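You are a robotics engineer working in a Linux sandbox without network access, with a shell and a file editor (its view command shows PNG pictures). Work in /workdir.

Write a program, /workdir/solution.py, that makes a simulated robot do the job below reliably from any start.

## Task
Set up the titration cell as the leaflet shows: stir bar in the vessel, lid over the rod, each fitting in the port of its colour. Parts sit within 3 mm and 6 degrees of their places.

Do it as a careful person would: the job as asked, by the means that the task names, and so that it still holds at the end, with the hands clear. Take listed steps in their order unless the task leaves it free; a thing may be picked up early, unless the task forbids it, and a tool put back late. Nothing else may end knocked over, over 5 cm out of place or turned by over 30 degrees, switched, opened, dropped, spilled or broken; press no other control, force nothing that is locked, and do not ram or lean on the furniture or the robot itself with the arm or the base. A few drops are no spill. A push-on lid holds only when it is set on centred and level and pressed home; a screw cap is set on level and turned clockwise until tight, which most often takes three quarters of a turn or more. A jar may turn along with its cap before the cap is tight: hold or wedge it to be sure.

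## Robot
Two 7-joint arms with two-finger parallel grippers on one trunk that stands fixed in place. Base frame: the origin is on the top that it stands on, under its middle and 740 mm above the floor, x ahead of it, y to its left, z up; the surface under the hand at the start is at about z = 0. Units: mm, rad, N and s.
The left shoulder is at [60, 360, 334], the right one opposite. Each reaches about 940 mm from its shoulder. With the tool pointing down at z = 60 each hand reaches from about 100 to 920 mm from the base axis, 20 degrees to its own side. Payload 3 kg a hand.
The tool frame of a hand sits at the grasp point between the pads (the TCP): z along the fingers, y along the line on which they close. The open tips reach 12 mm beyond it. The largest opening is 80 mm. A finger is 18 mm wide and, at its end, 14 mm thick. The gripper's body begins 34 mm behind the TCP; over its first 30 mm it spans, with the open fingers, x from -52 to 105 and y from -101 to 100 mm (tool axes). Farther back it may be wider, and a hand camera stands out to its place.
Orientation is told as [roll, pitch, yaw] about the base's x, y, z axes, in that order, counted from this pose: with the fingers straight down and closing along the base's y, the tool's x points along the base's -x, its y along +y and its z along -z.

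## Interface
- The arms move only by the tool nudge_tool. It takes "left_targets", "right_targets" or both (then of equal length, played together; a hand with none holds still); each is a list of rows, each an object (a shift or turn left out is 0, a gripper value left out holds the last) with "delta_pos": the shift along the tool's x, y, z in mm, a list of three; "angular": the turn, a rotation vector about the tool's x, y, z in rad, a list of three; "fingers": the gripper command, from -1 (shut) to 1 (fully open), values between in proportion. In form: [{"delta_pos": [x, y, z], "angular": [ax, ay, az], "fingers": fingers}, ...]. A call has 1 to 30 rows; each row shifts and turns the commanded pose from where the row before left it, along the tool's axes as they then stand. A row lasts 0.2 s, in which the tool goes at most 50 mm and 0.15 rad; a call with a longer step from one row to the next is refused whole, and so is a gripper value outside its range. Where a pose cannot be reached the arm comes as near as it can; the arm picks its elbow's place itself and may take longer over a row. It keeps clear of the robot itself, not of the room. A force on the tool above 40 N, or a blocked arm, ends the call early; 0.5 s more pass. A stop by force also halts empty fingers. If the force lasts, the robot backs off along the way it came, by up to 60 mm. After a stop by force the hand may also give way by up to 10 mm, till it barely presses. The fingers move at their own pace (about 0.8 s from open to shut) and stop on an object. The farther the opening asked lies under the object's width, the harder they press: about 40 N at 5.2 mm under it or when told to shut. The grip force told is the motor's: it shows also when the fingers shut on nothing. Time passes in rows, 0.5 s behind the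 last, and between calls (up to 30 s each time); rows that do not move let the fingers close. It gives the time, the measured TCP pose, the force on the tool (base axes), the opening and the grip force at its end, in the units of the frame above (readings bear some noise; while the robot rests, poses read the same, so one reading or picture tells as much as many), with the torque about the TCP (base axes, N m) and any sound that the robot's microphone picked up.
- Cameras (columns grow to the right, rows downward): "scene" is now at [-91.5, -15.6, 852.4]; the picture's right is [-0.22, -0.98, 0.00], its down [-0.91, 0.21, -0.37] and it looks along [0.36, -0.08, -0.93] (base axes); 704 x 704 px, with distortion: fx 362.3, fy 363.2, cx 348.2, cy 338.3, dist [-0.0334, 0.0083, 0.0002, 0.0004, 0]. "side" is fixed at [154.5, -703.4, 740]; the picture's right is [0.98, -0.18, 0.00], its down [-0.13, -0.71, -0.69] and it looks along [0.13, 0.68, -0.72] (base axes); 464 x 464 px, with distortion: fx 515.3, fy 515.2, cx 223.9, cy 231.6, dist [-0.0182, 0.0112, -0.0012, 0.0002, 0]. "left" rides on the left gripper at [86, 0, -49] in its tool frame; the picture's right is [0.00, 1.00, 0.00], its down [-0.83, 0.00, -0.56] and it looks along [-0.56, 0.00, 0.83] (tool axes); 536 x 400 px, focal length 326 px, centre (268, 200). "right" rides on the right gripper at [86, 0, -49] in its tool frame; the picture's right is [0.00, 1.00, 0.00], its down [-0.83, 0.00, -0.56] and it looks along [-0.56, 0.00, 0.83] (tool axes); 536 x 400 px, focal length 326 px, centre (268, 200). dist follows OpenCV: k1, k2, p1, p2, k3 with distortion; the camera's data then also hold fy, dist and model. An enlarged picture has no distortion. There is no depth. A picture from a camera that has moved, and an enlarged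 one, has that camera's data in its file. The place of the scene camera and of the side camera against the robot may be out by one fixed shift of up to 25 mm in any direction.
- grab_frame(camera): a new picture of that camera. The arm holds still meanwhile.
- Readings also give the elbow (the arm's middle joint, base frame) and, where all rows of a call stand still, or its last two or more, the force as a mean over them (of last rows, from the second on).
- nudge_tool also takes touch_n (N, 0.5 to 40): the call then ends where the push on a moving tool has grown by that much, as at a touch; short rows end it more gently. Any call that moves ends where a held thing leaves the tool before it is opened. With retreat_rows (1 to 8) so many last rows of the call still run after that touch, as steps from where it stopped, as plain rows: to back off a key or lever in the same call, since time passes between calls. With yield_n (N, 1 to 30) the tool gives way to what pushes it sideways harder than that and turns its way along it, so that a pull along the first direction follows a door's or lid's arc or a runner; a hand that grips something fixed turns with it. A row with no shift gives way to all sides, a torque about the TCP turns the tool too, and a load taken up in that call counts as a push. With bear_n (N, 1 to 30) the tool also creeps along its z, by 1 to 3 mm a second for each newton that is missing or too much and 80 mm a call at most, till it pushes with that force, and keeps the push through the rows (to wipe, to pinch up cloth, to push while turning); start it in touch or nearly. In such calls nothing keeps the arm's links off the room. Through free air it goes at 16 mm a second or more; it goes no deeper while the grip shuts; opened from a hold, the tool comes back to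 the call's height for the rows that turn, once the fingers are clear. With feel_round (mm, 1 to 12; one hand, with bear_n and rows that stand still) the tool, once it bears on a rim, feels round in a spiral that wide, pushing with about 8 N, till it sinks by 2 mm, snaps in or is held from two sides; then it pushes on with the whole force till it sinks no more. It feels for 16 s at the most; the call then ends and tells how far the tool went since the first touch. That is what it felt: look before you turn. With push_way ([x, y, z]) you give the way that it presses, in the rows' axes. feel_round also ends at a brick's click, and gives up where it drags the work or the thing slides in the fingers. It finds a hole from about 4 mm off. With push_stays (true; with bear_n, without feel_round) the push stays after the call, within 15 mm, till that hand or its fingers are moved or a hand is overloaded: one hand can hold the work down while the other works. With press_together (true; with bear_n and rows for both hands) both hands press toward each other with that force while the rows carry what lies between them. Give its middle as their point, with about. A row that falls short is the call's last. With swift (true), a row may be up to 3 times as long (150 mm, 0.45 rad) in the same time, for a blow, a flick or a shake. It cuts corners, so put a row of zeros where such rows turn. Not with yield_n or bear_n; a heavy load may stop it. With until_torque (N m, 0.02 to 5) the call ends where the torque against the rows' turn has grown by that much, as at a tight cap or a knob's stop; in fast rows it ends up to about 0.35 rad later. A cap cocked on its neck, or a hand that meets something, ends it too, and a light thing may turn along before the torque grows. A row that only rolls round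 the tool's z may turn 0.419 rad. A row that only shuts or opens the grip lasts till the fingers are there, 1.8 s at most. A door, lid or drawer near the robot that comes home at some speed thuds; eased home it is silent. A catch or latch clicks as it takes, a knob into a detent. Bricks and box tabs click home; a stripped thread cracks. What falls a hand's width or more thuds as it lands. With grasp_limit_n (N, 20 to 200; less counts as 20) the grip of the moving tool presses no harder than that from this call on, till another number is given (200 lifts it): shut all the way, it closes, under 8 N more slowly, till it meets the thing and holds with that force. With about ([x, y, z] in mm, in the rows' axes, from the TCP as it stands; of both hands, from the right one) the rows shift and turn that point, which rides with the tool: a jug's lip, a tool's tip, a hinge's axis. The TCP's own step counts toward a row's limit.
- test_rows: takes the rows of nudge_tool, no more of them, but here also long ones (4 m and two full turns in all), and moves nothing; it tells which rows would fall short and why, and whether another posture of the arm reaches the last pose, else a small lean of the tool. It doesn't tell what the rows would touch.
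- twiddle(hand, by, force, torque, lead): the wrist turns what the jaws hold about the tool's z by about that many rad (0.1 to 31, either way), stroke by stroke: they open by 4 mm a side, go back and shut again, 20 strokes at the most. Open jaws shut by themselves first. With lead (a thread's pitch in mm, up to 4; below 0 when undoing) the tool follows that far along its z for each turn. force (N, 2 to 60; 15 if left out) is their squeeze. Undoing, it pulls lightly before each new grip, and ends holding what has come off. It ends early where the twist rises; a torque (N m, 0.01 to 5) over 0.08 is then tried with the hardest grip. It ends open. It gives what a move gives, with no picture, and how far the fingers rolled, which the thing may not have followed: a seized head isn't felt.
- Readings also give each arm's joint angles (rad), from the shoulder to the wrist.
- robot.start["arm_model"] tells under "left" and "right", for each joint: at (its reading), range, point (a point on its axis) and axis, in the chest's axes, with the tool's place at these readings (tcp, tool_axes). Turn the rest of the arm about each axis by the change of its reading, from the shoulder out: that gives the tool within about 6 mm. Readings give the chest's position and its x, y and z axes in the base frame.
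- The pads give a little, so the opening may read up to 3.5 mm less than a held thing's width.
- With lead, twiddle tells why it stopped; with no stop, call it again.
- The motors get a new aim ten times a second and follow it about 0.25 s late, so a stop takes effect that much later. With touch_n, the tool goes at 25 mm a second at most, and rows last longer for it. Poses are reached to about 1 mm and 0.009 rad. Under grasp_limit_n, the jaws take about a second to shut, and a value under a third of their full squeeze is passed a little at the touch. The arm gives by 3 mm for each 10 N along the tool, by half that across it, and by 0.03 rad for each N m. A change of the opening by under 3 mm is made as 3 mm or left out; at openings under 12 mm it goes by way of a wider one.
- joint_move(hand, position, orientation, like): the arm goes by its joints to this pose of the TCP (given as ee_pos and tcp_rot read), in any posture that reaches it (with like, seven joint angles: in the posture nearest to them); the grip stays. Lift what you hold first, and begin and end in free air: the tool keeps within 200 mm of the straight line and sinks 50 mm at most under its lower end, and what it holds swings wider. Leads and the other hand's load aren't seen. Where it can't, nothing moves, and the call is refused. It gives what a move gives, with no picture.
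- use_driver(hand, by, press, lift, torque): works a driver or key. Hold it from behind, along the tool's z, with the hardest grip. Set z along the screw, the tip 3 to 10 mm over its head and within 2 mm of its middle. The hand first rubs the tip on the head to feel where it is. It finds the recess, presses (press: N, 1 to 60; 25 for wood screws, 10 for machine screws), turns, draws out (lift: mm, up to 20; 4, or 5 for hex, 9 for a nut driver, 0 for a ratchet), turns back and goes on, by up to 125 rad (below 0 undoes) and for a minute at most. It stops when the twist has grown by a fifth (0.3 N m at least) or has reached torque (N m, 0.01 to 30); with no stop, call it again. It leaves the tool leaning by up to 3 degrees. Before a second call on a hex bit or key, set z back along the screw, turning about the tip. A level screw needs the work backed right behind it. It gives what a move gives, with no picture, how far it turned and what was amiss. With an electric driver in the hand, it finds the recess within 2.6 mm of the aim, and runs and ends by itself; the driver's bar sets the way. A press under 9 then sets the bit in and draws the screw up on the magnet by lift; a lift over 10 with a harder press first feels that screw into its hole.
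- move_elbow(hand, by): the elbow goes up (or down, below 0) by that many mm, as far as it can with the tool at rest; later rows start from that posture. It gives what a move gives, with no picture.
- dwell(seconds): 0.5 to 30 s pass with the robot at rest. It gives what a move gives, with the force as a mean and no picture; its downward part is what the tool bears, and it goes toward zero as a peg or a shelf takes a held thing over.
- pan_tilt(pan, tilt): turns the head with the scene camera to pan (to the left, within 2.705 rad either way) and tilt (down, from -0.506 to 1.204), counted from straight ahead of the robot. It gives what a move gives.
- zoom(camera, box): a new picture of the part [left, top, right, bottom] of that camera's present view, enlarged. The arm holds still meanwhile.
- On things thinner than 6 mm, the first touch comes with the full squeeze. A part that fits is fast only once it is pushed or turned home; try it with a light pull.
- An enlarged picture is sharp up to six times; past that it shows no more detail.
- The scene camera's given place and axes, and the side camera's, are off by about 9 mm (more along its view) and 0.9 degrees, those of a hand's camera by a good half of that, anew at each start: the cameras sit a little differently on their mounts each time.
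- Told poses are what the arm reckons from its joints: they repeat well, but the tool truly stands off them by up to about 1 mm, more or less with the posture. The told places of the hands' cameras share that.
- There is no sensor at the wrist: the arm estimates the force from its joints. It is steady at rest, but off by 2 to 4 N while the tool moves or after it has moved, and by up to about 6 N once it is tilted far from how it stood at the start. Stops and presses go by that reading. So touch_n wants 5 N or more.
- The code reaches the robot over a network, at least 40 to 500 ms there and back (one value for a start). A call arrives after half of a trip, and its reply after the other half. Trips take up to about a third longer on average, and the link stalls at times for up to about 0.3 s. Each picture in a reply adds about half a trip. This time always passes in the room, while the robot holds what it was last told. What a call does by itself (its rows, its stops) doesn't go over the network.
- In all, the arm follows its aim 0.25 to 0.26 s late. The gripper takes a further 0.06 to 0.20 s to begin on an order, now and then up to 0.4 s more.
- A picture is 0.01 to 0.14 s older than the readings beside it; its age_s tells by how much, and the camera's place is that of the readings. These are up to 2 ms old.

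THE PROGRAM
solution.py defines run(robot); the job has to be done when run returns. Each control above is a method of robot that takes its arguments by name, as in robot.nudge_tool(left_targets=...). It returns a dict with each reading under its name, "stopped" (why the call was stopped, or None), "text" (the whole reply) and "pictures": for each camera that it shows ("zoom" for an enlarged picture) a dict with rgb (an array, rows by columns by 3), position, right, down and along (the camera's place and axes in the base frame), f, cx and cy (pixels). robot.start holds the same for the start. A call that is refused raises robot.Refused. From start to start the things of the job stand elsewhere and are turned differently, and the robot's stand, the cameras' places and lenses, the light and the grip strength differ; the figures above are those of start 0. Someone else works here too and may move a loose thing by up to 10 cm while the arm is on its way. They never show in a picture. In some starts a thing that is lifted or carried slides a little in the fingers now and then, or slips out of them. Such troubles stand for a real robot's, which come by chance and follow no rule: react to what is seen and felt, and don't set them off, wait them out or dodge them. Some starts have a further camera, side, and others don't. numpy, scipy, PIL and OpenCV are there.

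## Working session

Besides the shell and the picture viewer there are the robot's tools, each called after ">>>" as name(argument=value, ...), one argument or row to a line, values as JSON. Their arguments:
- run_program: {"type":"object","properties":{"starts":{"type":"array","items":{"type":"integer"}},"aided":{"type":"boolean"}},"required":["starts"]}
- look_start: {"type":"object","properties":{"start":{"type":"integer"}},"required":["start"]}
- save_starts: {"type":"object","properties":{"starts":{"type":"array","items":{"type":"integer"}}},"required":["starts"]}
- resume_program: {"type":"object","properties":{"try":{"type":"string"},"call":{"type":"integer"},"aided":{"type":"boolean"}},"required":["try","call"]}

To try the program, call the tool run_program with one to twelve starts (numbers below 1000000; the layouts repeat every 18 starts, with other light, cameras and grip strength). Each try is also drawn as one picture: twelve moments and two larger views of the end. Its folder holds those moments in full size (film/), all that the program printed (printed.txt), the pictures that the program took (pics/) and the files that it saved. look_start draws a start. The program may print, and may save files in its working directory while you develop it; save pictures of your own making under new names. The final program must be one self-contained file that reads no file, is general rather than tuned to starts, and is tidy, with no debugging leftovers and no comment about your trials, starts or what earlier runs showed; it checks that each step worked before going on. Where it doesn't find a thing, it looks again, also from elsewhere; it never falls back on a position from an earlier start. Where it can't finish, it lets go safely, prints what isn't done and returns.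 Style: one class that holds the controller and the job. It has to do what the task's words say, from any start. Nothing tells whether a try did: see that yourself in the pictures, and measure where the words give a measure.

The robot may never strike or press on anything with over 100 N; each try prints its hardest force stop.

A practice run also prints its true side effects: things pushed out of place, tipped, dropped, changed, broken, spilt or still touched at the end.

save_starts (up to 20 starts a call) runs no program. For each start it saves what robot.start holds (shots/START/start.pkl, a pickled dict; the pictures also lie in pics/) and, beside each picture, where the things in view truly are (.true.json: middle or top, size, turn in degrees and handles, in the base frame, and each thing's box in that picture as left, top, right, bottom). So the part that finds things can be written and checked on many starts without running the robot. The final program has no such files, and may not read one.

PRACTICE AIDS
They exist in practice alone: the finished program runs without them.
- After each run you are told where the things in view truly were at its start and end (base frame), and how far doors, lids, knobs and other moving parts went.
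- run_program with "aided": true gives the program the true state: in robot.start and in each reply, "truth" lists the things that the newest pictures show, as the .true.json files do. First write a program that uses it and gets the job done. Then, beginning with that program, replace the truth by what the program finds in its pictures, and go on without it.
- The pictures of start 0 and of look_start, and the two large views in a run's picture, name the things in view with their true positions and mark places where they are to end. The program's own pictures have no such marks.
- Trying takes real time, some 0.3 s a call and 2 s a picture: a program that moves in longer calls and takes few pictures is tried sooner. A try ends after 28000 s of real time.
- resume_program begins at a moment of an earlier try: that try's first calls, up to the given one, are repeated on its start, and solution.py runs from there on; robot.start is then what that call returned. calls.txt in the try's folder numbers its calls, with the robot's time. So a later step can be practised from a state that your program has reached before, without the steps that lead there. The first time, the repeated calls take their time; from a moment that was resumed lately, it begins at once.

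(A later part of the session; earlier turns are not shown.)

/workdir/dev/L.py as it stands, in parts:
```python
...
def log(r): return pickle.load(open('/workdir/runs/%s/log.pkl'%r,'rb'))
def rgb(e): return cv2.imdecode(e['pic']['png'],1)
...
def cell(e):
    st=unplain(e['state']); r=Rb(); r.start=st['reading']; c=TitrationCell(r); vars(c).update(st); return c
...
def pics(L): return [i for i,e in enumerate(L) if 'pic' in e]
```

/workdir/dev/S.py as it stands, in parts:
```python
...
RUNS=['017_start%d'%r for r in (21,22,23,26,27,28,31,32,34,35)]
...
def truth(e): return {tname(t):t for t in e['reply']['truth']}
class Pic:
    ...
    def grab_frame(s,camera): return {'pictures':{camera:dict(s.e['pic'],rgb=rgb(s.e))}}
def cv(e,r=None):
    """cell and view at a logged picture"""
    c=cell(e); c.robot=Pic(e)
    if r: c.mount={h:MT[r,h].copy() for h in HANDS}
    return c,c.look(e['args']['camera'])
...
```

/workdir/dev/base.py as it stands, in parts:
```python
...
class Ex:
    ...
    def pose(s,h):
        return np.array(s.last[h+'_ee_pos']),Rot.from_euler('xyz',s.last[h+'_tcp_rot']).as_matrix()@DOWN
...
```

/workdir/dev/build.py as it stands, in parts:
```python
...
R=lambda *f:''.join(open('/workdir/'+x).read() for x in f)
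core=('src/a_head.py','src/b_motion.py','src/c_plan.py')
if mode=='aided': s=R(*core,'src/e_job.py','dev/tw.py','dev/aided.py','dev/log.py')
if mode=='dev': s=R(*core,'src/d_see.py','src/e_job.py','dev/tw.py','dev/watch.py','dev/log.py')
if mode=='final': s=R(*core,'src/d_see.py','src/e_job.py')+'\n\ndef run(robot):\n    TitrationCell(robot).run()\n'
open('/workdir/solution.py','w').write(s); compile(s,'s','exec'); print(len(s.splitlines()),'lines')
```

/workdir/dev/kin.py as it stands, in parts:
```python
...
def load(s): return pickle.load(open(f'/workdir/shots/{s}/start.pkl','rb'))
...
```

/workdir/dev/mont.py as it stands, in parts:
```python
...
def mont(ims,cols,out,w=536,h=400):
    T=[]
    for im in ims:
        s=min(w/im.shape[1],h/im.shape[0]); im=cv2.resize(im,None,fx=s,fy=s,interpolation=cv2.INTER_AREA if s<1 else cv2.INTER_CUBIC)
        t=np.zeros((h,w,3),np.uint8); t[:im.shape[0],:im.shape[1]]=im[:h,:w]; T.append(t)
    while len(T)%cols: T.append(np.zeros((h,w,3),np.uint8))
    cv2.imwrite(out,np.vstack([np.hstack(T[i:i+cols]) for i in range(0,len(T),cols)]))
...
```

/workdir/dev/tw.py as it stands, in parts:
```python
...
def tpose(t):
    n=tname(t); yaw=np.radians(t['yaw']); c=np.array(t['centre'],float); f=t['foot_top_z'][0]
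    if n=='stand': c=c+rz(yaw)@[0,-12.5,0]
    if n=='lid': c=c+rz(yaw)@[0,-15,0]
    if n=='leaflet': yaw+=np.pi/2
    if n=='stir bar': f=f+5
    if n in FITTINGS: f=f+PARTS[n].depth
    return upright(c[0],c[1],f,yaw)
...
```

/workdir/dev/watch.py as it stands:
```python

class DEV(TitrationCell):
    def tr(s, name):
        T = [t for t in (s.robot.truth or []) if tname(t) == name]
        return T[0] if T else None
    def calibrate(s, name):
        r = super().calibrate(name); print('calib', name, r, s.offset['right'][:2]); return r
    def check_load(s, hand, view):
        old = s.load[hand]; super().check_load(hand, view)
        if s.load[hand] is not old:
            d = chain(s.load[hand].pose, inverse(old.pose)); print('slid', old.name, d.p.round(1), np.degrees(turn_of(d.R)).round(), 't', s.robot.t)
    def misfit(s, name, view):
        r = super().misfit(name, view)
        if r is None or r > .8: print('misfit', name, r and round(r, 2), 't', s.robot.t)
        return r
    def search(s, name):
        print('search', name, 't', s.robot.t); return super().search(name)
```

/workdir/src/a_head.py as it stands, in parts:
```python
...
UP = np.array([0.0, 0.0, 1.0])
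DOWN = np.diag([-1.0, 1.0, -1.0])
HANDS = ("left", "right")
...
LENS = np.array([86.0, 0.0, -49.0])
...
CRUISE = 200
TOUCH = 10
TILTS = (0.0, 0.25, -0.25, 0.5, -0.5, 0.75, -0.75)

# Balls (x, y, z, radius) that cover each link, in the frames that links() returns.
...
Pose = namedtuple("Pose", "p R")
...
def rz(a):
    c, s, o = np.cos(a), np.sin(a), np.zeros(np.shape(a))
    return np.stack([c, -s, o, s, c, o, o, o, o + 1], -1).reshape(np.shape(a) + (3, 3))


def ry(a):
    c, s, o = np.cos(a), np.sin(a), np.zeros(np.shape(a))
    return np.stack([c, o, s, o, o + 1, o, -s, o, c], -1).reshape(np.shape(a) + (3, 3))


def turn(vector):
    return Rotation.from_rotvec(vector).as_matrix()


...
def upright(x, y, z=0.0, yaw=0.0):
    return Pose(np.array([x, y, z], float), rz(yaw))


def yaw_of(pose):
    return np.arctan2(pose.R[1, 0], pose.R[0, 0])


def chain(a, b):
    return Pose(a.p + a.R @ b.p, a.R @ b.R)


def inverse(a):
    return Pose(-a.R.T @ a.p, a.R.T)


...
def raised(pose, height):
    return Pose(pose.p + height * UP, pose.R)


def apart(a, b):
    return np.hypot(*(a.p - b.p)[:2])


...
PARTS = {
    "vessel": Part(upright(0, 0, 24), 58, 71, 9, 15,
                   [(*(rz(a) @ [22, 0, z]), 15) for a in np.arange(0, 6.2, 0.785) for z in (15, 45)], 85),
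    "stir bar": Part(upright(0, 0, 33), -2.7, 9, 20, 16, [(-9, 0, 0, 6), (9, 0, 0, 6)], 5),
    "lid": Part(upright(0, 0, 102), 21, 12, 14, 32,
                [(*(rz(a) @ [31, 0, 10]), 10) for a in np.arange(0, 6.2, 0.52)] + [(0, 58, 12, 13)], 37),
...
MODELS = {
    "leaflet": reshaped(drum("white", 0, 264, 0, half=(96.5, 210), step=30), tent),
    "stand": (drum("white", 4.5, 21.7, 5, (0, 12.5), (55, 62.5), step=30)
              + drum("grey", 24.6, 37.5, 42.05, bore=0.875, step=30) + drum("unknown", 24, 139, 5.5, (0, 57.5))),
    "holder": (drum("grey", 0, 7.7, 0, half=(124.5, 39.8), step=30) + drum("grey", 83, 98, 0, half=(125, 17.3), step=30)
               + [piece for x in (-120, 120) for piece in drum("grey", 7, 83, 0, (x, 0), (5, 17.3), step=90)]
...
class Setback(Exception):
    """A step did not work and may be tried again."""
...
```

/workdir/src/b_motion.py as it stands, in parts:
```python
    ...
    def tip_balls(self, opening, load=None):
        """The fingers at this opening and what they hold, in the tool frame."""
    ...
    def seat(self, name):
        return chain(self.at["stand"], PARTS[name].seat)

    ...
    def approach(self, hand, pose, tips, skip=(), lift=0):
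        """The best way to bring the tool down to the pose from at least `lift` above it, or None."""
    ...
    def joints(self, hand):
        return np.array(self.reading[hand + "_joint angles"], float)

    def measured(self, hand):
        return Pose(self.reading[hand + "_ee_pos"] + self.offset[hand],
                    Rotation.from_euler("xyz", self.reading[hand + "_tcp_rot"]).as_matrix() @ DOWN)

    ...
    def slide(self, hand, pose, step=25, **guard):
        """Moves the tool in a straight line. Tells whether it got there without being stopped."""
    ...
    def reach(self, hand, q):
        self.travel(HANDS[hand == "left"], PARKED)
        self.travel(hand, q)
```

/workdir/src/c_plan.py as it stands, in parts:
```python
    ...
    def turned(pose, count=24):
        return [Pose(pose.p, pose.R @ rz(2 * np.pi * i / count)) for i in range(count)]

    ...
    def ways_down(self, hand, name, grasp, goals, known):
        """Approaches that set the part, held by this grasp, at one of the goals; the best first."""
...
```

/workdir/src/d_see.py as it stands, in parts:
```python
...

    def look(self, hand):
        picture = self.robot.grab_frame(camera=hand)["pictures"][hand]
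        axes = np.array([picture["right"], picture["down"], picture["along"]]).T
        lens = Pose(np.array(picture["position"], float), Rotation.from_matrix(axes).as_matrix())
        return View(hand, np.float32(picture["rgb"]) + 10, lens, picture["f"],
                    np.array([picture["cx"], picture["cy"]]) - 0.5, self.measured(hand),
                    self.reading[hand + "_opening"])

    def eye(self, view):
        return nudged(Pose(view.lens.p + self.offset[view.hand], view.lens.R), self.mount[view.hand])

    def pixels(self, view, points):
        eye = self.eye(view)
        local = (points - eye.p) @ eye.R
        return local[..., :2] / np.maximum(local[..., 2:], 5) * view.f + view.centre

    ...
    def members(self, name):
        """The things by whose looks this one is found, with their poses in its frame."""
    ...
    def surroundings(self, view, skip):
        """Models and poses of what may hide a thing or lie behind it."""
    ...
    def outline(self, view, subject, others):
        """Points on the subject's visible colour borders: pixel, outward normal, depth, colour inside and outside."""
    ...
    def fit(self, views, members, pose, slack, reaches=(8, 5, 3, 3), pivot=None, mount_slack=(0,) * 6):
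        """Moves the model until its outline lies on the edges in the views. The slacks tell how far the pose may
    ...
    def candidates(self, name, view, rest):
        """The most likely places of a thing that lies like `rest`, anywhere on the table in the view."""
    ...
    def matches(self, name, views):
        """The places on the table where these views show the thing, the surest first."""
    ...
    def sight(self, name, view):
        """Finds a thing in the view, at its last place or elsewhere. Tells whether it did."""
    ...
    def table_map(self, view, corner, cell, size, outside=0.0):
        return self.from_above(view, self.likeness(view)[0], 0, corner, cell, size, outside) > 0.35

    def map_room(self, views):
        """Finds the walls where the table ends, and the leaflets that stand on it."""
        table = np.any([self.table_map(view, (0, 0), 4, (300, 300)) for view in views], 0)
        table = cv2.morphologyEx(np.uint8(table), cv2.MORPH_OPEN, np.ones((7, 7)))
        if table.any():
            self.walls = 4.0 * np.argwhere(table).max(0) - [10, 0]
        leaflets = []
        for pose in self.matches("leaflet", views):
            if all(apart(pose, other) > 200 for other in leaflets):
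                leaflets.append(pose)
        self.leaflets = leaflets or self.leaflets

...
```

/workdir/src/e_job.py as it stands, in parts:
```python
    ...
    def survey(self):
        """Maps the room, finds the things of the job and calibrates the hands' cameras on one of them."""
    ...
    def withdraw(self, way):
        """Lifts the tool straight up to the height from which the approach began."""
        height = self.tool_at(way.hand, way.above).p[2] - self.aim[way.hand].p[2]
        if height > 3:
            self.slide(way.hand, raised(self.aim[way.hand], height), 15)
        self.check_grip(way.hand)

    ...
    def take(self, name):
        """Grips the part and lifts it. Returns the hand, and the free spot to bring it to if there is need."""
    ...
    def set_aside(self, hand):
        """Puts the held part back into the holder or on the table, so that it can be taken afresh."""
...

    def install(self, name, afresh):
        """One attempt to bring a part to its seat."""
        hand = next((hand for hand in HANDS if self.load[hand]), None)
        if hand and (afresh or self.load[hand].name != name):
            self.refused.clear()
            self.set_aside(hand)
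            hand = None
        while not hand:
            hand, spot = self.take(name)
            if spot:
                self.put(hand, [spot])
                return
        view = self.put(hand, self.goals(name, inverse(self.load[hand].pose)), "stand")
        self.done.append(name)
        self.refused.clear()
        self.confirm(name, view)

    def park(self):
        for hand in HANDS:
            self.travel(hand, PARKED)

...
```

View /workdir/runs/018_start42/film.png

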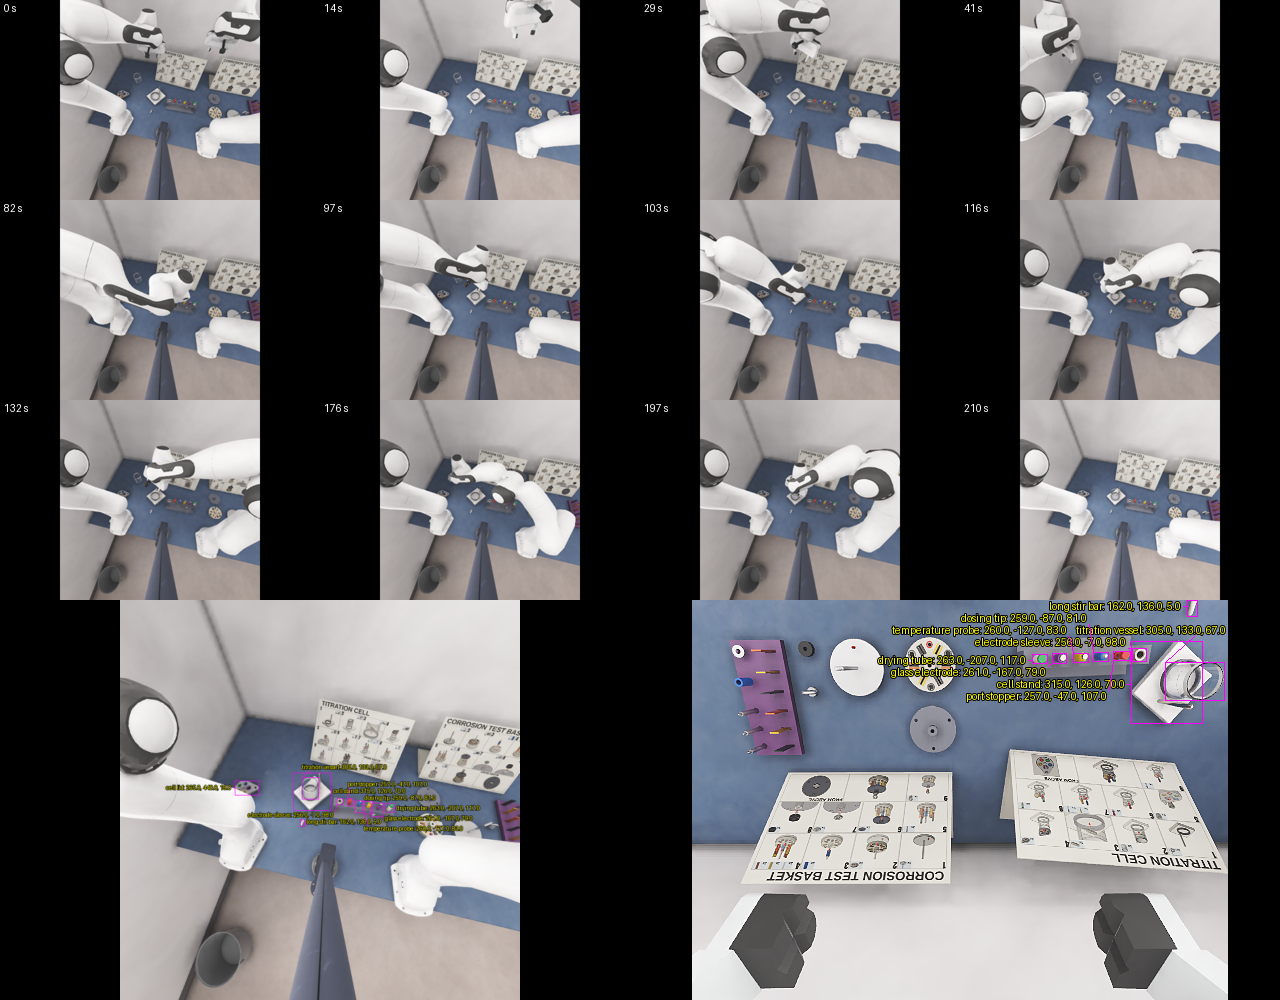

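```bash
cd /workdir/dev && export OMP_NUM_THREADS=1 && cat > u7.py <<'EOF'
from S import *
L=log('018_start42'); P=pics(L); c=cell(L[P[-1]]); c.at={}; c.done=[]
for i in P[:2]:
    v=cv(L[i])[1]
    for lk,g in c.candidates('leaflet',v,upright(0,0)):
        f=c.fit([v],c.members('leaflet'),g,(10,10,3,.01,.01,.2),(10,6,3,3))
        at=c.outline(v,[(MODELS['leaflet'],f.pose)],c.surroundings(v,['leaflet']))[0]
        print(i,'%.2f %.2f'%(lk,f.support),f.pose.p,len(at))
EOF
python3 u7.py; cd ../runs/018_start37; ls pics | grep -v json | tr '\n' ' '; sed -n 50,130p calls.txt | tr '\n' ';'
```

```text
2 0.88 0.61 [585.64 -35.06   0.75] 180
2 0.72 0.16 [461.49  69.92  -0.04] 230
2 0.70 0.10 [226.88 264.57   1.06] 174
2 0.66 0.07 [386.9  309.11   1.44] 216
3 0.92 0.55 [ 622.08 -589.01    0.47] 223
3 0.87 0.48 [580.65 -34.57   0.45] 210
3 0.71 0.32 [ 440.59 -134.01    0.5 ] 229
3 0.67 0.47 [197.28  -6.9    0.1 ] 109
000_left.png 000_right.png 000_scene.png 000_side.png 005_left.png 006_right.png 010_right.png 013_right.png 017_left.png 019_left.png 023_left.png 026_left.png 028_left.png 031_left.png 035_left.png 039_left.png 043_left.png 045_left.png 048_left.png 053_right.png 058_right.png 063_right.png 067_right.png 071_right.png 077_right.png 080_right.png 088_right.png 090_right.png 098_right.png 100_right.png 109_right.png 111_right.png 117_right.png 122_right.png 124_right.png 129_right.png 136_left.png 138_left.png 144_left.png 147_left.png 150_left.png 155_left.png 160_left.png 162_left.png 170_left.png 175_left.png 177_left.png 182_left.png 193_left.png 195_left.png 201_left.png 207_right.png 209_right.png 215_right.png 218_right.png 220_right.png 226_right.png 231_right.png 233_right.png 238_right.png 243_right.png 245_right.png 250_right.png 254_right.png 256_right.png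 262_right.png 266_right.png 268_right.png 274_right.png 279_right.png 281_right.png 286_right.png 291_right.png 293_right.png 298_right.png 303_right.png 305_right.png 311_right.png 314_right.png 316_right.png 321_right.png 326_right.png 328_right.png 333_right.png 337_right.png 339_right.png 345_right.png 50 116.9 s joint_move;51 119.2 s joint_move;52 120.6 s joint_move;53 120.9 s grab_frame;54 122.0 s joint_move;55 123.3 s joint_move;56 123.6 s grab_frame;57 154.7 s nudge_tool;58 155.7 s joint_move;59 160.3 s joint_move;60 161.9 s joint_move;61 162.2 s grab_frame;62 164.1 s nudge_tool;63 164.4 s grab_frame;64 165.5 s nudge_tool;65 167.5 s nudge_tool;66 170.1 s nudge_tool;67 171.8 s nudge_tool;68 172.8 s joint_move;69 174.3 s joint_move;70 174.6 s grab_frame;71 176.6 s nudge_tool;72 176.8 s grab_frame;73 178.0 s nudge_tool;74 180.0 s nudge_tool;75 182.6 s nudge_tool;76 184.5 s nudge_tool;77 185.4 s joint_move;78 186.7 s joint_move;79 187.0 s grab_frame;80 188.9 s nudge_tool;81 189.2 s grab_frame;82 190.4 s nudge_tool;83 192.4 s nudge_tool;84 195.0 s nudge_tool;85 197.1 s nudge_tool;86 198.0 s joint_move;87 199.9 s joint_move;88 201.1 s joint_move;89 201.4 s grab_frame;90 203.4 s nudge_tool;91 203.7 s grab_frame;92 204.9 s nudge_tool;93 208.1 s nudge_tool;94 209.7 s nudge_tool;95 212.7 s nudge_tool;96 212.9 s grab_frame;97 215.0 s joint_move;98 217.4 s joint_move;99 220.8 s joint_move;100 221.0 s grab_frame;101 223.5 s nudge_tool;102 223.8 s grab_frame;103 225.6 s nudge_tool;104 228.4 s nudge_tool;105 229.6 s nudge_tool;106 231.7 s nudge_tool;107 231.9 s grab_frame;108 233.7 s nudge_tool;109 235.6 s nudge_tool;110 237.7 s joint_move;111 239.6 s joint_move;112 242.9 s joint_move;113 243.1 s grab_frame;114 245.3 s nudge_tool;115 245.6 s grab_frame;116 246.7 s nudge_tool;117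 249.9 s nudge_tool;118 251.2 s nudge_tool;119 254.8 s nudge_tool;120 255.0 s grab_frame;121 256.9 s joint_move;122 259.6 s joint_move;123 259.8 s grab_frame;124 261.8 s nudge_tool;125 262.1 s grab_frame;126 263.4 s nudge_tool;127 265.7 s nudge_tool;128 266.8 s nudge_tool;129 269.0 s nudge_tool;130 269.5 s grab_frame;
```

```bash
cd /workdir/dev && cat > v3.py <<'EOF'
import sys,cv2,glob; from mont import mont
r=sys.argv[1]; ims=[]
for k in sys.argv[2:]:
    f=glob.glob('/workdir/runs/%s/pics/%03d_*.png'%(r,int(k)))[0]; im=cv2.imread(f); cv2.putText(im,f.split('/')[-1],(5,18),0,.6,(0,255,255),1); ims.append(im)
mont(ims,4,'/workdir/v/a.png',402,300)
EOF
python3 v3.py 018_start37 71 80 90 100 136 138 144 147
```

```text
(no output)
```

View /workdir/v/a.png

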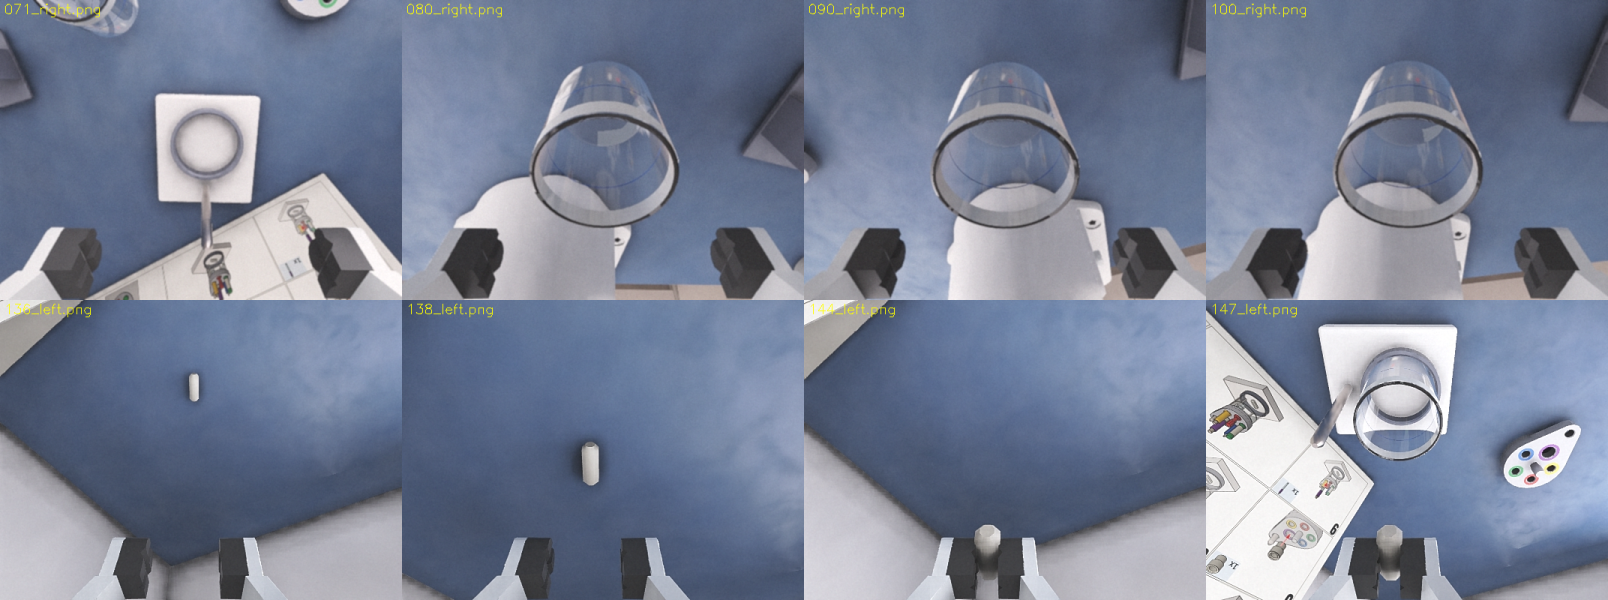

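```bash
cd /workdir/dev && cat drop.py; for r in 013_start0 013_start14 014_start0 014_start18 016_start13 016_start31 012_start9; do echo == $r; head -c 1500 ../runs/$r/printed.txt; done
```

```text
job_run = run
def run(robot):
    if not any(t['name']=='cell stand' and t['centre'][:2]==[249.,-35.] for t in robot.start['truth']): return job_run(robot)
    c=TitrationCell(robot); h='left'
    for k in HANDS: c.travel(k,PARKED)
    c.walls,c.leaflets=room_of(0)
    def bar(): return [t for t in c.reading['truth'] if 'stir' in t['name']][0]
    c.travel(h,c.approach(h,Pose(np.array([440,230,200.]),rz(-1.7)@DOWN),c.tip_balls(80)).q); c.reading['truth']=robot.grab_frame(camera=h)['truth']
    spot=np.array([380,300,0.]); out={}
    for i in range(72):
        z=(110,82,82)[i%3]
        t=bar(); yaw=np.radians(t['yaw']); yaw=(yaw+1.7+np.pi/2)%np.pi-np.pi/2-1.7
        P=Pose(np.array([*t['centre'][:2],14.6]),rz(yaw)@DOWN)
        c.slide(h,raised(P,25),45); c.slide(h,P,14); w=c.set_fingers(h,0)
        Q=Pose(spot+[0,0,z-28],rz(-1.7+0.1*(i%4))@DOWN); c.slide(h,Q,20)
        a=bar(); c.set_fingers(h,15); c.set_fingers(h,24); b=bar()
        d=rz(-np.radians(a['yaw']))@(np.array(b['centre'])-a['centre']); e=(b['yaw']-a['yaw']+90)%180-90
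        out.setdefault(z,[]).append('!' if w<6 else '.' if np.hypot(*d[:2])<2.3 and abs(e)<4 else '(%.0f,%.0f/%d)'%(d[0],d[1],e))
    for z in out: print(z,''.join(out[z]))
== 013_start0
layout 0
calib left 5
calib right 5
relayed stir bar
seated stir bar [-3.93  1.76 -1.  ] 45 1.4210854715202004e-14
REFUSED joint_move it found no way there; nothing moved
lid: the right arm refuses a move
REFUSED joint_move it found no way there; nothing moved
lid: the right arm refuses a move
REFUSED joint_move it found no way there; nothing moved
lid: the right arm refuses a move
REFUSED joint_move it found no way there; nothing moved
lid: the right arm refuses a move
REFUSED joint_move it found no way there; nothing moved
lid: the right arm refuses a move
REFUSED joint_move it found no way there; nothing moved
lid: the right arm refuses a move
REFUSED joint_move it found no way there; nothing moved
lid: the right arm refuses a move
REFUSED joint_move it found no way there; nothing moved
lid: the right arm refuses a move
not done: ['lid', 'sleeve', 'stopper', 'temperature probe', 'dosing tip', 'drying tube', 'electrode']
t 226.0 calls 139 pics 38 cpu 21
== 013_start14
layout 14
calib left 3
calib right 3
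REFUSED joint_move it found no way there; nothing moved
vessel: the right arm refuses a move
stir bar: no arm can take the stir bar
stir bar: no arm can take the stir bar
stir bar: no arm can take the stir bar
stir bar: no arm can take the stir bar
stir bar: no arm can take the stir bar
stir bar: no arm can take the stir bar
stir bar: no arm can take the stir bar
stir bar: no arm can take the stir bar
not done: ['stir bar', 'lid', 'sleeve', 'stopper', 'temperature probe', 'dosing tip', 'drying tube', 'electrode']
t 155.2 calls 72 pics 22 cpu 138
== 014_start0
across 110 14.3 15 200 8.7 0,0/0/0 0,0/0/0 0,0/0/0 1,0/0/0 1,0/0/0 0,0/0/0 0,0/1/0 0,0/0/0 -1,1/0/0 0,0/0/0
across 110 14.3 40 200 8.7 1,0/-1/0 -0,1/0/0 0,1/0/0 0,0/0/0 -0,1/0/0 -1,1/0/0 0,0/0/0 0,0/0/0 0,1/1/0 0,0/0/0
across 110 13.2 15 20 9.0 0,0/0/0 0,0/0/0 -1,0/0/0 0,0/-1/0 0,0/1/0 0,0/0/0 0,16/-1/180 -0,1/0/180 0,0/0/180 0,0/-1/180
across 84 14.3 15 200 8.7 -0,1/0/180 1,2/0/180 1,-0/0/180 0,0/-1/180 0,0/0/180 0,0/0/180 0,0/0/180 1,0/0/180 -1,0/0/180 0,0/-1/180
ends 124 14.3 36 200 28.7 0,-1/0/180 -1,-0/0/180 0,0/0/180 -11,0/0/180 0,0/-1/180 0,0/0/180 0,0/0/180 1,0/1/180 0,1/0/180 1,9/0/90
ends 124 14.3 36 20 29.1 0,0/0/90 1,-9/10/180 0,1/0/180 0,0/0/180 0,0/0/180 0,0/0/180 -0,1/0/180 0,0/-1/180 -1,0/0/180 0,0/0/180
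== 014_start18
across 110 14.3 15 200 8.7 1,0/0/0 0,0/1/0 -0,-1/0/0 0,0/0/0 0,0/0/0 -4,-14/9/135 -1,-0/0/135 -5,1/-3/135 0,0/0/135 -0,2/0/135
across 110 14.3 40 200 8.7 1,0/0/135 -0,1/-1/135 -2,1/0/135 0,-1/0/135 0,-1/1/135 0,0/0/135 2,-6/-5/180 0,0/1/180 0,0/0/180 0,0/0/180
across 110 13.2 15 20 9.0 0,0/0/180 -1,61/0/135 0,0/0/135 0,0/0/135 0,0/0/135 0,0/0/135 0,0/0/135 0,0/0/135 -28,-3/13/45 0,0/0/45
across 84 14.3 15 200 0.0 0,0/0/90 0,0/0/90 0,0/0/90 0,0/0/90 0,0/0/90 0,0/0/90 0,0/0/90 0,0/0/90 0,0/0/90 0,0/0/90
ends 124 14.3 36 200 0.0 0,0/0/90 0,0/0/90 0,0/0/90 0,0/0/90 0,0/0/90 0,0/0/90 0,0/0/90 0,0/0/90 0,0/0/90 0,0/0/90
ends 124 14.3 36 20 0.0 0,0/0/90 0,0/0/90 0,0/0/90 0,0/0/90 0,0/0/90 0,0/0/90 0,0/0/90 0,0/0/90 0,0/0/90 0,0/0/90
== 016_start13
['b', 'o', 'o', 'o', 'o', 'o', 'o', 'o', 'o', 'o', 'o', 'o', 'o', 'o', 'o', 'o', 'o', 'o', 'o', 'o', 'o', 'o', 'o', 'o', 'o', 'o', 'o', 'o', 'o', 'o']
== 016_start31
['o', 'o', 'b', 'o', 'o', 'b', 'o', 'o', 'o', 'o', 'b', 'o', 'o', 'o', 'o', 'o', 'o', 'o', 'o', 'o', 'o', 'o', 'o', 'o', 'o', 'o', 'o', 'o', 'o', 'o']
== 012_start9
right hand would fall short: row 5 (row 5: the arm would meet the robot's body; short by 192.0 mm and 0.0 rad; no clear posture reaches the last pose from here)
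right hand would fall short: row 5 (row 5: the arm would meet the other arm; short by 211.0 mm and 0.0 rad; no clear posture reaches the last pose from here)
right hand would fall short: row 5 (row 5: the arm would meet the robot's body; short by 41.0 mm and 0.0 rad; no clear posture reaches the last pose from here)
right hand would fall short: row 5 (row 5: the arm would meet the robot's body; short by 50.0 mm and 0.0 rad; no clear posture reaches the last pose from here)
left hand would fall short: row 5 (row 5: the arm would meet the robot's body; short by 71.0 mm and 0.0 rad; no clear posture reaches the last pose from here)
left hand would fall short: row 5 (row 5: the arm would meet the robot's body; short by 127.0 mm and 0.0 rad; no clear posture reaches the last pose from here)
left hand would fall short: row 5 (row 5: joint 4 at its end (1 is at the shoulder); short by 231.0 mm and 0.0 rad; no clear posture reaches the last pose from here)
left hand would fall short: row 5 (row 5: joint 4 at its end (1 is at the shoulder); short by 288.0 mm and 0.0 rad; no clear posture reaches the last pose from here)
```

```bash
cd /workdir/dev && export OMP_NUM_THREADS=1; cat > u8.py <<'EOF'
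from S import *
import glob
for f in sorted(glob.glob('../runs/01[5-9]_*/log.pkl')+glob.glob('../runs/0[2-9]*/log.pkl')):
    r=f.split('/')[2]
    if len(sys.argv)>1 and r<sys.argv[1]: continue
    try: L=log(r)
    except Exception: continue
    for i,e in enumerate(L):
        a=e['args'].get('left_targets') or e['args'].get('right_targets')
        if a and 'fingers' in a[0] and 'put' in e['stack'] and 'truth' in e.get('reply',{}):
            j=max(k for k in pics(L) if k<i); c=cell(L[j]); h='left' if 'left_targets' in e['args'] else 'right'
            if not c.load[h] or c.load[h].name!='stir bar': continue
            T0=truth(L[i-1]); T=truth(L[min(k for k in pics(L) if k>i)])
            if 'stand' not in T or 'stir bar' not in T or T['stir bar']['centre'][2]<20: continue
            S=tpose(T['stand']); V=np.array(T['vessel']['centre'],float); f=lambda t:(S.R.T@(np.array(t['centre'])-S.p)).round(1).tolist()+[round((t['yaw']-np.degrees(yaw_of(S))+90)%180-90),t['tilt']]
            print(r,h[0],'before',f(T0['stir bar']) if 'stir bar' in T0 else None,'after',f(T['stir bar']),'vessel',(S.R.T@(V-S.p)).round(1)[:2],'open',L[i-1]['reply'][h+'_opening'],e['reply'][h+'_opening'])
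EOF
python3 u8.py
```

```text
015_start16 r before [-0.6, -0.5, 73.0, 60, 0] after [-0.5, 0.5, 93.0, 60, 0] vessel [-0.5  0.5] open 8.8 11.4
015_start3 r before [-0.3, -0.5, 71.0, -60, 0] after [1.0, 0.0, 93.0, -60, 0] vessel [0.1 0.4] open 9.0 11.8
015_start4 l before [0.2, 0.8, 74.0, 45, 1] after [0.2, 0.8, 92.0, 45, 0] vessel [0.2 0.8] open 8.6 11.6
015_start7 l before [0.4, -0.5, 74.0, 45, 0] after [-0.7, 0.4, 93.0, 45, 0] vessel [-0.7  0.4] open 8.6 11.2
015_start8 r before [-0.2, -0.7, 73.0, 60, 180] after [0.8, -0.5, 93.0, 60, 180] vessel [ 0.8 -0.5] open 8.7 11.7Traceback (most recent call last):
  File "/workdir/dev/u8.py", line 9, in <module>
    a=e['args'].get('left_targets') or e['args'].get('right_targets')
      ~^^^^^^^^
TypeError: tuple indices must be integers or slices, not str
```

```bash
cd /workdir/dev && export OMP_NUM_THREADS=1; sed -i "s/    except Exception: continue/    except Exception: continue\n    if not isinstance(L[0],dict): continue/" u8.py; python3 u8.py 016 2>&1 | cut -c1-170; cat ../runs/01[67]*/printed.txt | grep -E "^(110|82)" | cut -c1-300; grep -l drop ../runs/*/solution.py | head -0; ls ../runs/015_start18 ../runs/015_start36; cat ../runs/015_start18/printed.txt ../runs/015_start36/printed.txt | cut -c1-300
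```

```text
017_start21 r before [-0.3, -0.5, 114.0, 0, 0] after [-0.3, -0.5, 33.0, 0, 0] vessel [0.1 0.4] open 29.0 35.1
017_start22 l before [-0.6, 0.3, 114.0, 0, 0] after [0.7, -0.0, 33.0, 0, 0] vessel [-0.1 -0.5] open 29.2 35.1
017_start23 r before [1.5, 0.4, 101.0, 0, 0] after [0.8, 1.1, 33.0, 0, 0] vessel [0.1 0.5] open 9.0 15.0
017_start26 r before [-0.3, 0.3, 101.0, 0, 0] after [-0.3, 0.3, 33.0, 0, 0] vessel [-0.3  0.3] open 8.8 14.7
017_start27 l before [0.0, -0.2, 101.0, 0, 0] after [-0.7, -0.9, 33.0, -1, 0] vessel [ 0.  -0.2] open 8.8 15.0
017_start28 r before [-0.4, 0.8, 101.0, 0, 1] after [-1.3, 0.4, 33.0, 1, 0] vessel [ 0.1 -0. ] open 8.9 14.9
017_start31 r before [-1.0, 0.5, 114.0, 0, 0] after [0.0, 0.5, 33.0, 0, 0] vessel [0.  0.5] open 29.1 35.1
017_start32 r before [0.3, -0.3, 114.0, 0, 0] after [0.3, -0.3, 33.0, 0, 0] vessel [ 0.3 -0.3] open 29.0 34.9
017_start34 r before [-0.5, 0.5, 100.0, 0, 0] after [-0.5, 0.5, 33.0, 0, 0] vessel [-0.5  0.5] open 8.9 15.1
017_start35 l before [0.1, -0.0, 101.0, 0, 0] after [0.1, -0.0, 33.0, 0, 0] vessel [ 0.1 -0. ] open 8.8 14.8
018_start38 r before [0.3, -0.1, 101.0, 1, 0] after [0.1, -4.3, 33.0, 1, 45] vessel [ 0.3 -0.1] open 8.7 14.7
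018_start50 r before [-0.6, -2.4, 114.0, -1, 0] after [0.2, -9.5, 33.0, 27, 90] vessel [ 0.3 -0.3] open 28.9 35.0
../runs/015_start18:
calls.txt
film
film.png
pics
printed.txt
solution.py

../runs/015_start36:
calls.txt
film
film.png
pics
printed.txt
solution.py
110 .......(0,-12/-15)...........(29,1/0)....
82 ....(1,7/-3).(-0,-2/-4)...(3,-1/37)....(-5,1/0)........(1,0/-24)....(1,7/-3).(13,-0/0).....(-1,182/0)(7,3/-50).(-0,1/-5).....(13,-1/2).
110 .........(-3,-11/7).....(-6,-4/-7)........
82 .....(-3,1/0)................................(-5,-10/7)....(0,20/0)...(-3,2/-3)
```

```bash
cd /workdir/dev && export OMP_NUM_THREADS=1; cat > u9.py <<'EOF'
from S import *
ims=[]
for r in RUNS[:6]+['018_start38','018_start50']:
    L=log(r); I=[i for i in pics(L) if 'stir bar' in cell(L[i]).done or (r>'018' and cell(L[i]).done==['vessel'] and L[i]['stack'][1]=='put')]
    I=[i for i in I if cell(L[i]).load=={'left':None,'right':None}]
    i=I[0]; c,v=cv(L[i],r if r<'018' else None); p=c.pixels(v,c.seat('stir bar').p); k=2.2
    print(r,i,(c.eye(v).p-c.seat('stir bar').p).round())
    ims.append(cv2.warpAffine(np.uint8(v.rgb[...,::-1]-10),np.array([[k,0,200-k*p[0]],[0,k,160-k*p[1]]]),(400,400),flags=cv2.INTER_CUBIC))
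mont(ims,4,'../v/a.png',400,400)
EOF
python3 u9.py
```

```text
017_start21 101 [ 38. -81. 198.]
017_start22 97 [ 70. -39. 190.]
017_start23 91 [ 56.  61. 192.]
017_start26 121 [-16. -89. 195.]
017_start27 98 [ 59.  62. 186.]
017_start28 120 [ 71. -41. 186.]
018_start38 88 [ 27. -85. 188.]
018_start50 88 [268.   1.  94.]
```

View /workdir/v/a.png

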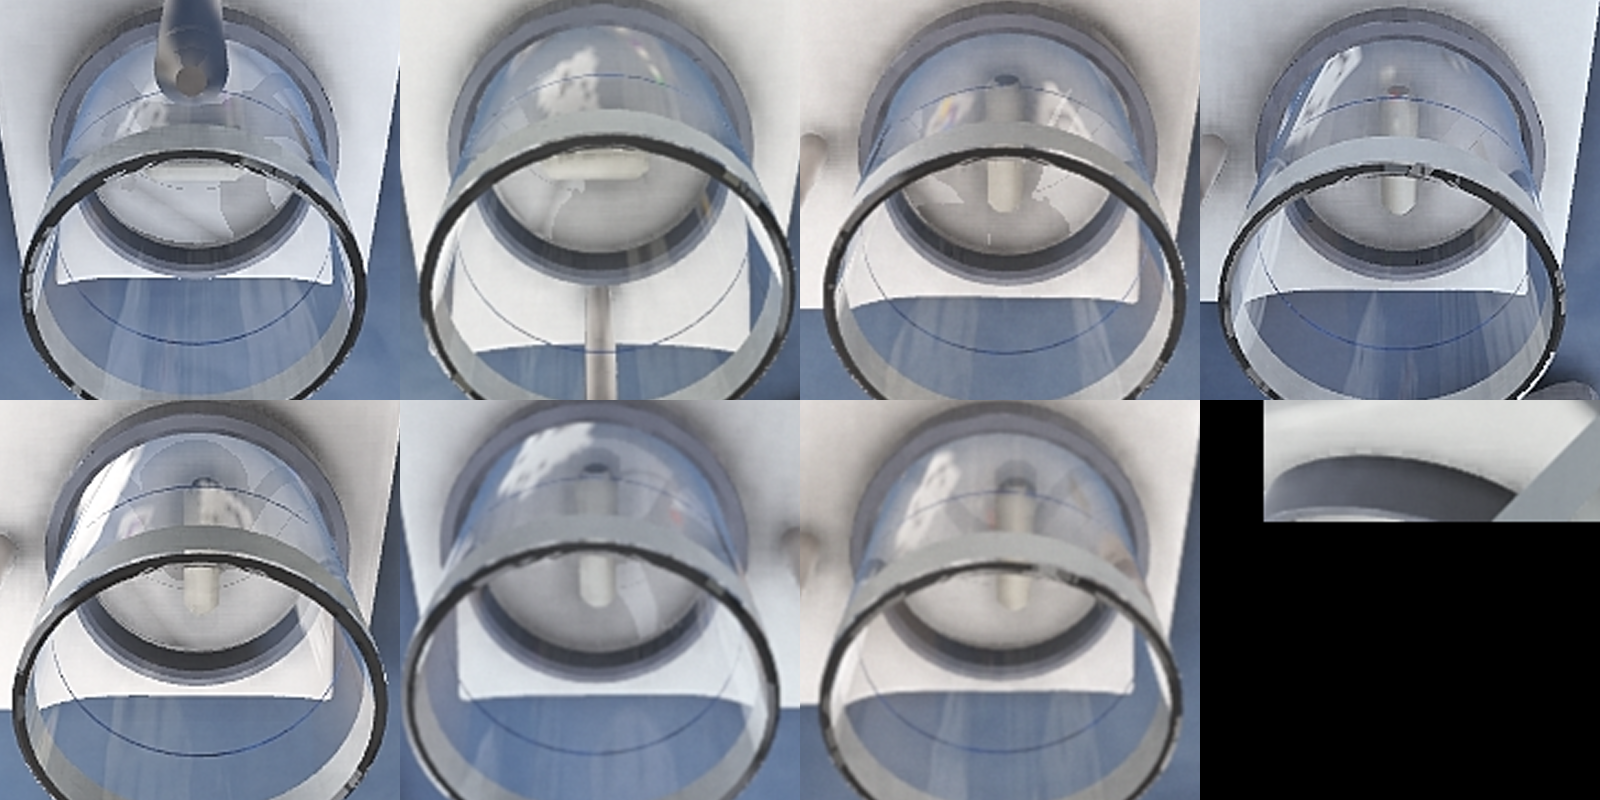

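```bash
cd /workdir && python3 - <<'EOF'
def sub(f,a,b,n=1):
    s=open(f).read(); assert s.count(a)>=1,(f,a); open(f,'w').write(s.replace(a,b) if n==0 else s.replace(a,b,n))
A='src/a_head.py';B='src/b_motion.py';D='src/d_see.py';E='src/e_job.py'
sub(D,'''    def look(self, hand):
        picture = self.robot.grab_frame(camera=hand)["pictures"][hand]
''','''    def look(self, hand, box=None):
        reply = self.robot.zoom(camera=hand, box=box) if box else self.robot.grab_frame(camera=hand)
        picture = reply["pictures"]["zoom" if box else hand]
''')
sub(D,'''        table = np.any([self.table_map(view, (0, 0), 4, (300, 300)) for view in views], 0)
        table = cv2.morphologyEx(np.uint8(table), cv2.MORPH_OPEN, np.ones((7, 7)))
        if table.any():
            self.walls = 4.0 * np.argwhere(table).max(0) - [10, 0]
        leaflets = []
        for pose in self.matches("leaflet", views):
            if all(apart(pose, other) > 200 for other in leaflets):
                leaflets.append(pose)
''','''        table = np.any([self.table_map(view, (0, -1200), 4, (300, 600)) for view in views], 0)
        points = 4.0 * np.argwhere(cv2.morphologyEx(np.uint8(table), cv2.MORPH_OPEN, np.ones((7, 7)))) - [0, 1200]
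        if len(points):
            self.walls = points.max(0) - [10, 0]
        leaflets = []
        for pose in self.matches("leaflet", views):
            beneath = (np.abs((points - pose.p[:2]) @ pose.R[:2, :2]) < [80, 170]).all(1)
            if beneath.sum() < 300 and all(apart(pose, other) > 200 for other in leaflets):
                leaflets.append(pose)
''')
sub(E,'''    def install(self, name, afresh):''','''    def peer(self, hands):
        """An enlarged view straight down into the vessel."""
        floor, ways = self.seat("stir bar").p, []
        for hand, tilt, yaw in itertools.product(hands, (0.3, 0.15), np.arange(12) * np.pi / 6):
            R = rz(yaw) @ ry(tilt) @ DOWN
            tips = self.tip_balls(self.reading[hand + "_opening"], self.load[hand])
            ways.append(self.approach(hand, Pose(floor + 300 * UP - R @ LENS, R), tips))
        ways = sorted(filter(None, ways), key=lambda way: way.cost + np.abs(way.q - self.joints(way.hand)).sum())
        if not ways:
            raise Setback("no hand can look into the vessel")
        self.reach(ways[0].hand, ways[0].q)
        view = self.look(ways[0].hand)
        self.sight("stand", view)
        middle = self.pixels(view, self.seat("stir bar").p)
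        return self.look(view.hand, np.clip(np.r_[middle - 48, middle + 48], 0, [535, 399] * 2).round().tolist())

    def stroke(self, hand, way, start, end):
        """Lowers the held probe into the vessel and moves its tip over the floor between two points. It leans
        so that its plug keeps off the glass."""
        seat, grasp = self.seat("stir bar"), inverse(self.load[hand].pose)
        R = chain(way.pose, self.load[hand].pose).R

        def tool(point, height):
            offset = seat.R @ [*point, 0]
            leaning = turn(np.cross(offset, UP) / 200) @ R
            tip = Pose(seat.p + offset + (height - 5) * UP, leaning)
            return chain(chain(tip, upright(0, 0, PARTS[POKER].depth)), grasp)

        self.reach(hand, way.above)
        self.slide(hand, tool(0.7 * start, 100))
        self.slide(hand, tool(0.7 * start, 25), 15, touch_n=TOUCH)
        self.slide(hand, tool(start, 14), 5, touch_n=TOUCH)
        self.slide(hand, tool(start, -3), 2, touch_n=6)
        height = max(self.measured(hand).p[2] - tool(start, 0).p[2], -2) + 2
        self.slide(hand, tool(start, height), 2)
        self.slide(hand, tool(end, height), 1.5, touch_n=TOUCH)
        back = end + 2 * (start - end) / np.linalg.norm(start - end)
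        self.slide(hand, tool(back, height), 2)
        self.slide(hand, tool(back, 20), 5)
        self.slide(hand, tool(0.7 * back, 100), 15)
        self.withdraw(way)
        return height

    def install(self, name, afresh):''')
sub(A,"TOUCH = 10\n",'TOUCH = 10\nPOKER = "temperature probe"\n')
EOF
cat > dev/poke.py <<'EOF'

class DEV(DEV):
    def bar(s):
        b, st = s.tr('stir bar'), s.tr('stand')
        e = chain(inverse(tpose(st)), tpose(b)); return e.p[:2], (yaw_of(e) + np.pi/2) % np.pi - np.pi/2, b['tilt']
    def run(s):
        s.survey()
        for name in ('vessel', 'stir bar'):
            for k in range(8):
                try: s.install(name, False)
                except Setback as e: print(name, e)
                if name in s.done: break
        s.peer(HANDS); print('drop', s.bar())
        hand, _ = s.take(POKER)
        way = s.ways_down(hand, POKER, inverse(s.load[hand].pose), s.turned(raised(s.seat('stir bar'), 76)), {})[0]
        rs = np.random.default_rng(int(abs(s.at['stand'].p[0]) * 100))
        s.peer([hand]); c, a, tl = s.bar()
        for k in range(14):
            u = np.array([np.cos(a), np.sin(a)]); n = np.array([-u[1], u[0]])
            for _ in range(200):
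                kind = rs.choice([-8, 8, 0, 99, -4, 4, 11, -11]); g = rs.choice([-1, 1]); d = rs.uniform(3, 9)
                w = g * (u if kind == 99 else n); p = c - w * (16.5 if kind == 99 else 6) + (0 if kind == 99 else kind * u)
                if np.linalg.norm(p - 3.5 * w) < 29.5 and np.linalg.norm(c + d * w) < 11: break
            h = s.stroke(hand, way, p - 3.5 * w, p + d * w)
            s.peer([hand]); c2, a2, tl = s.bar()
            m = c2 - c; da = np.degrees((a2 - a + np.pi/2) % np.pi - np.pi/2)
            print('s', kind, 'g', g, 'd %.1f h %.1f -> along %.1f side %.1f turn %.0f tilt %d' % (d, h, m @ w, m @ [-w[1], w[0]], da * g, tl)); c, a = c2, a2
        s.set_aside(hand); s.park()
EOF
sed -i "s/^if mode=='final'/if mode=='x': s=R(*core,'src\/d_see.py','src\/e_job.py','dev\/tw.py','dev\/watch.py',sys.argv[2],'dev\/log.py')\nif mode=='final'/" dev/build.py; python3 dev/build.py x dev/poke.py
```

```text
1379 lines
```

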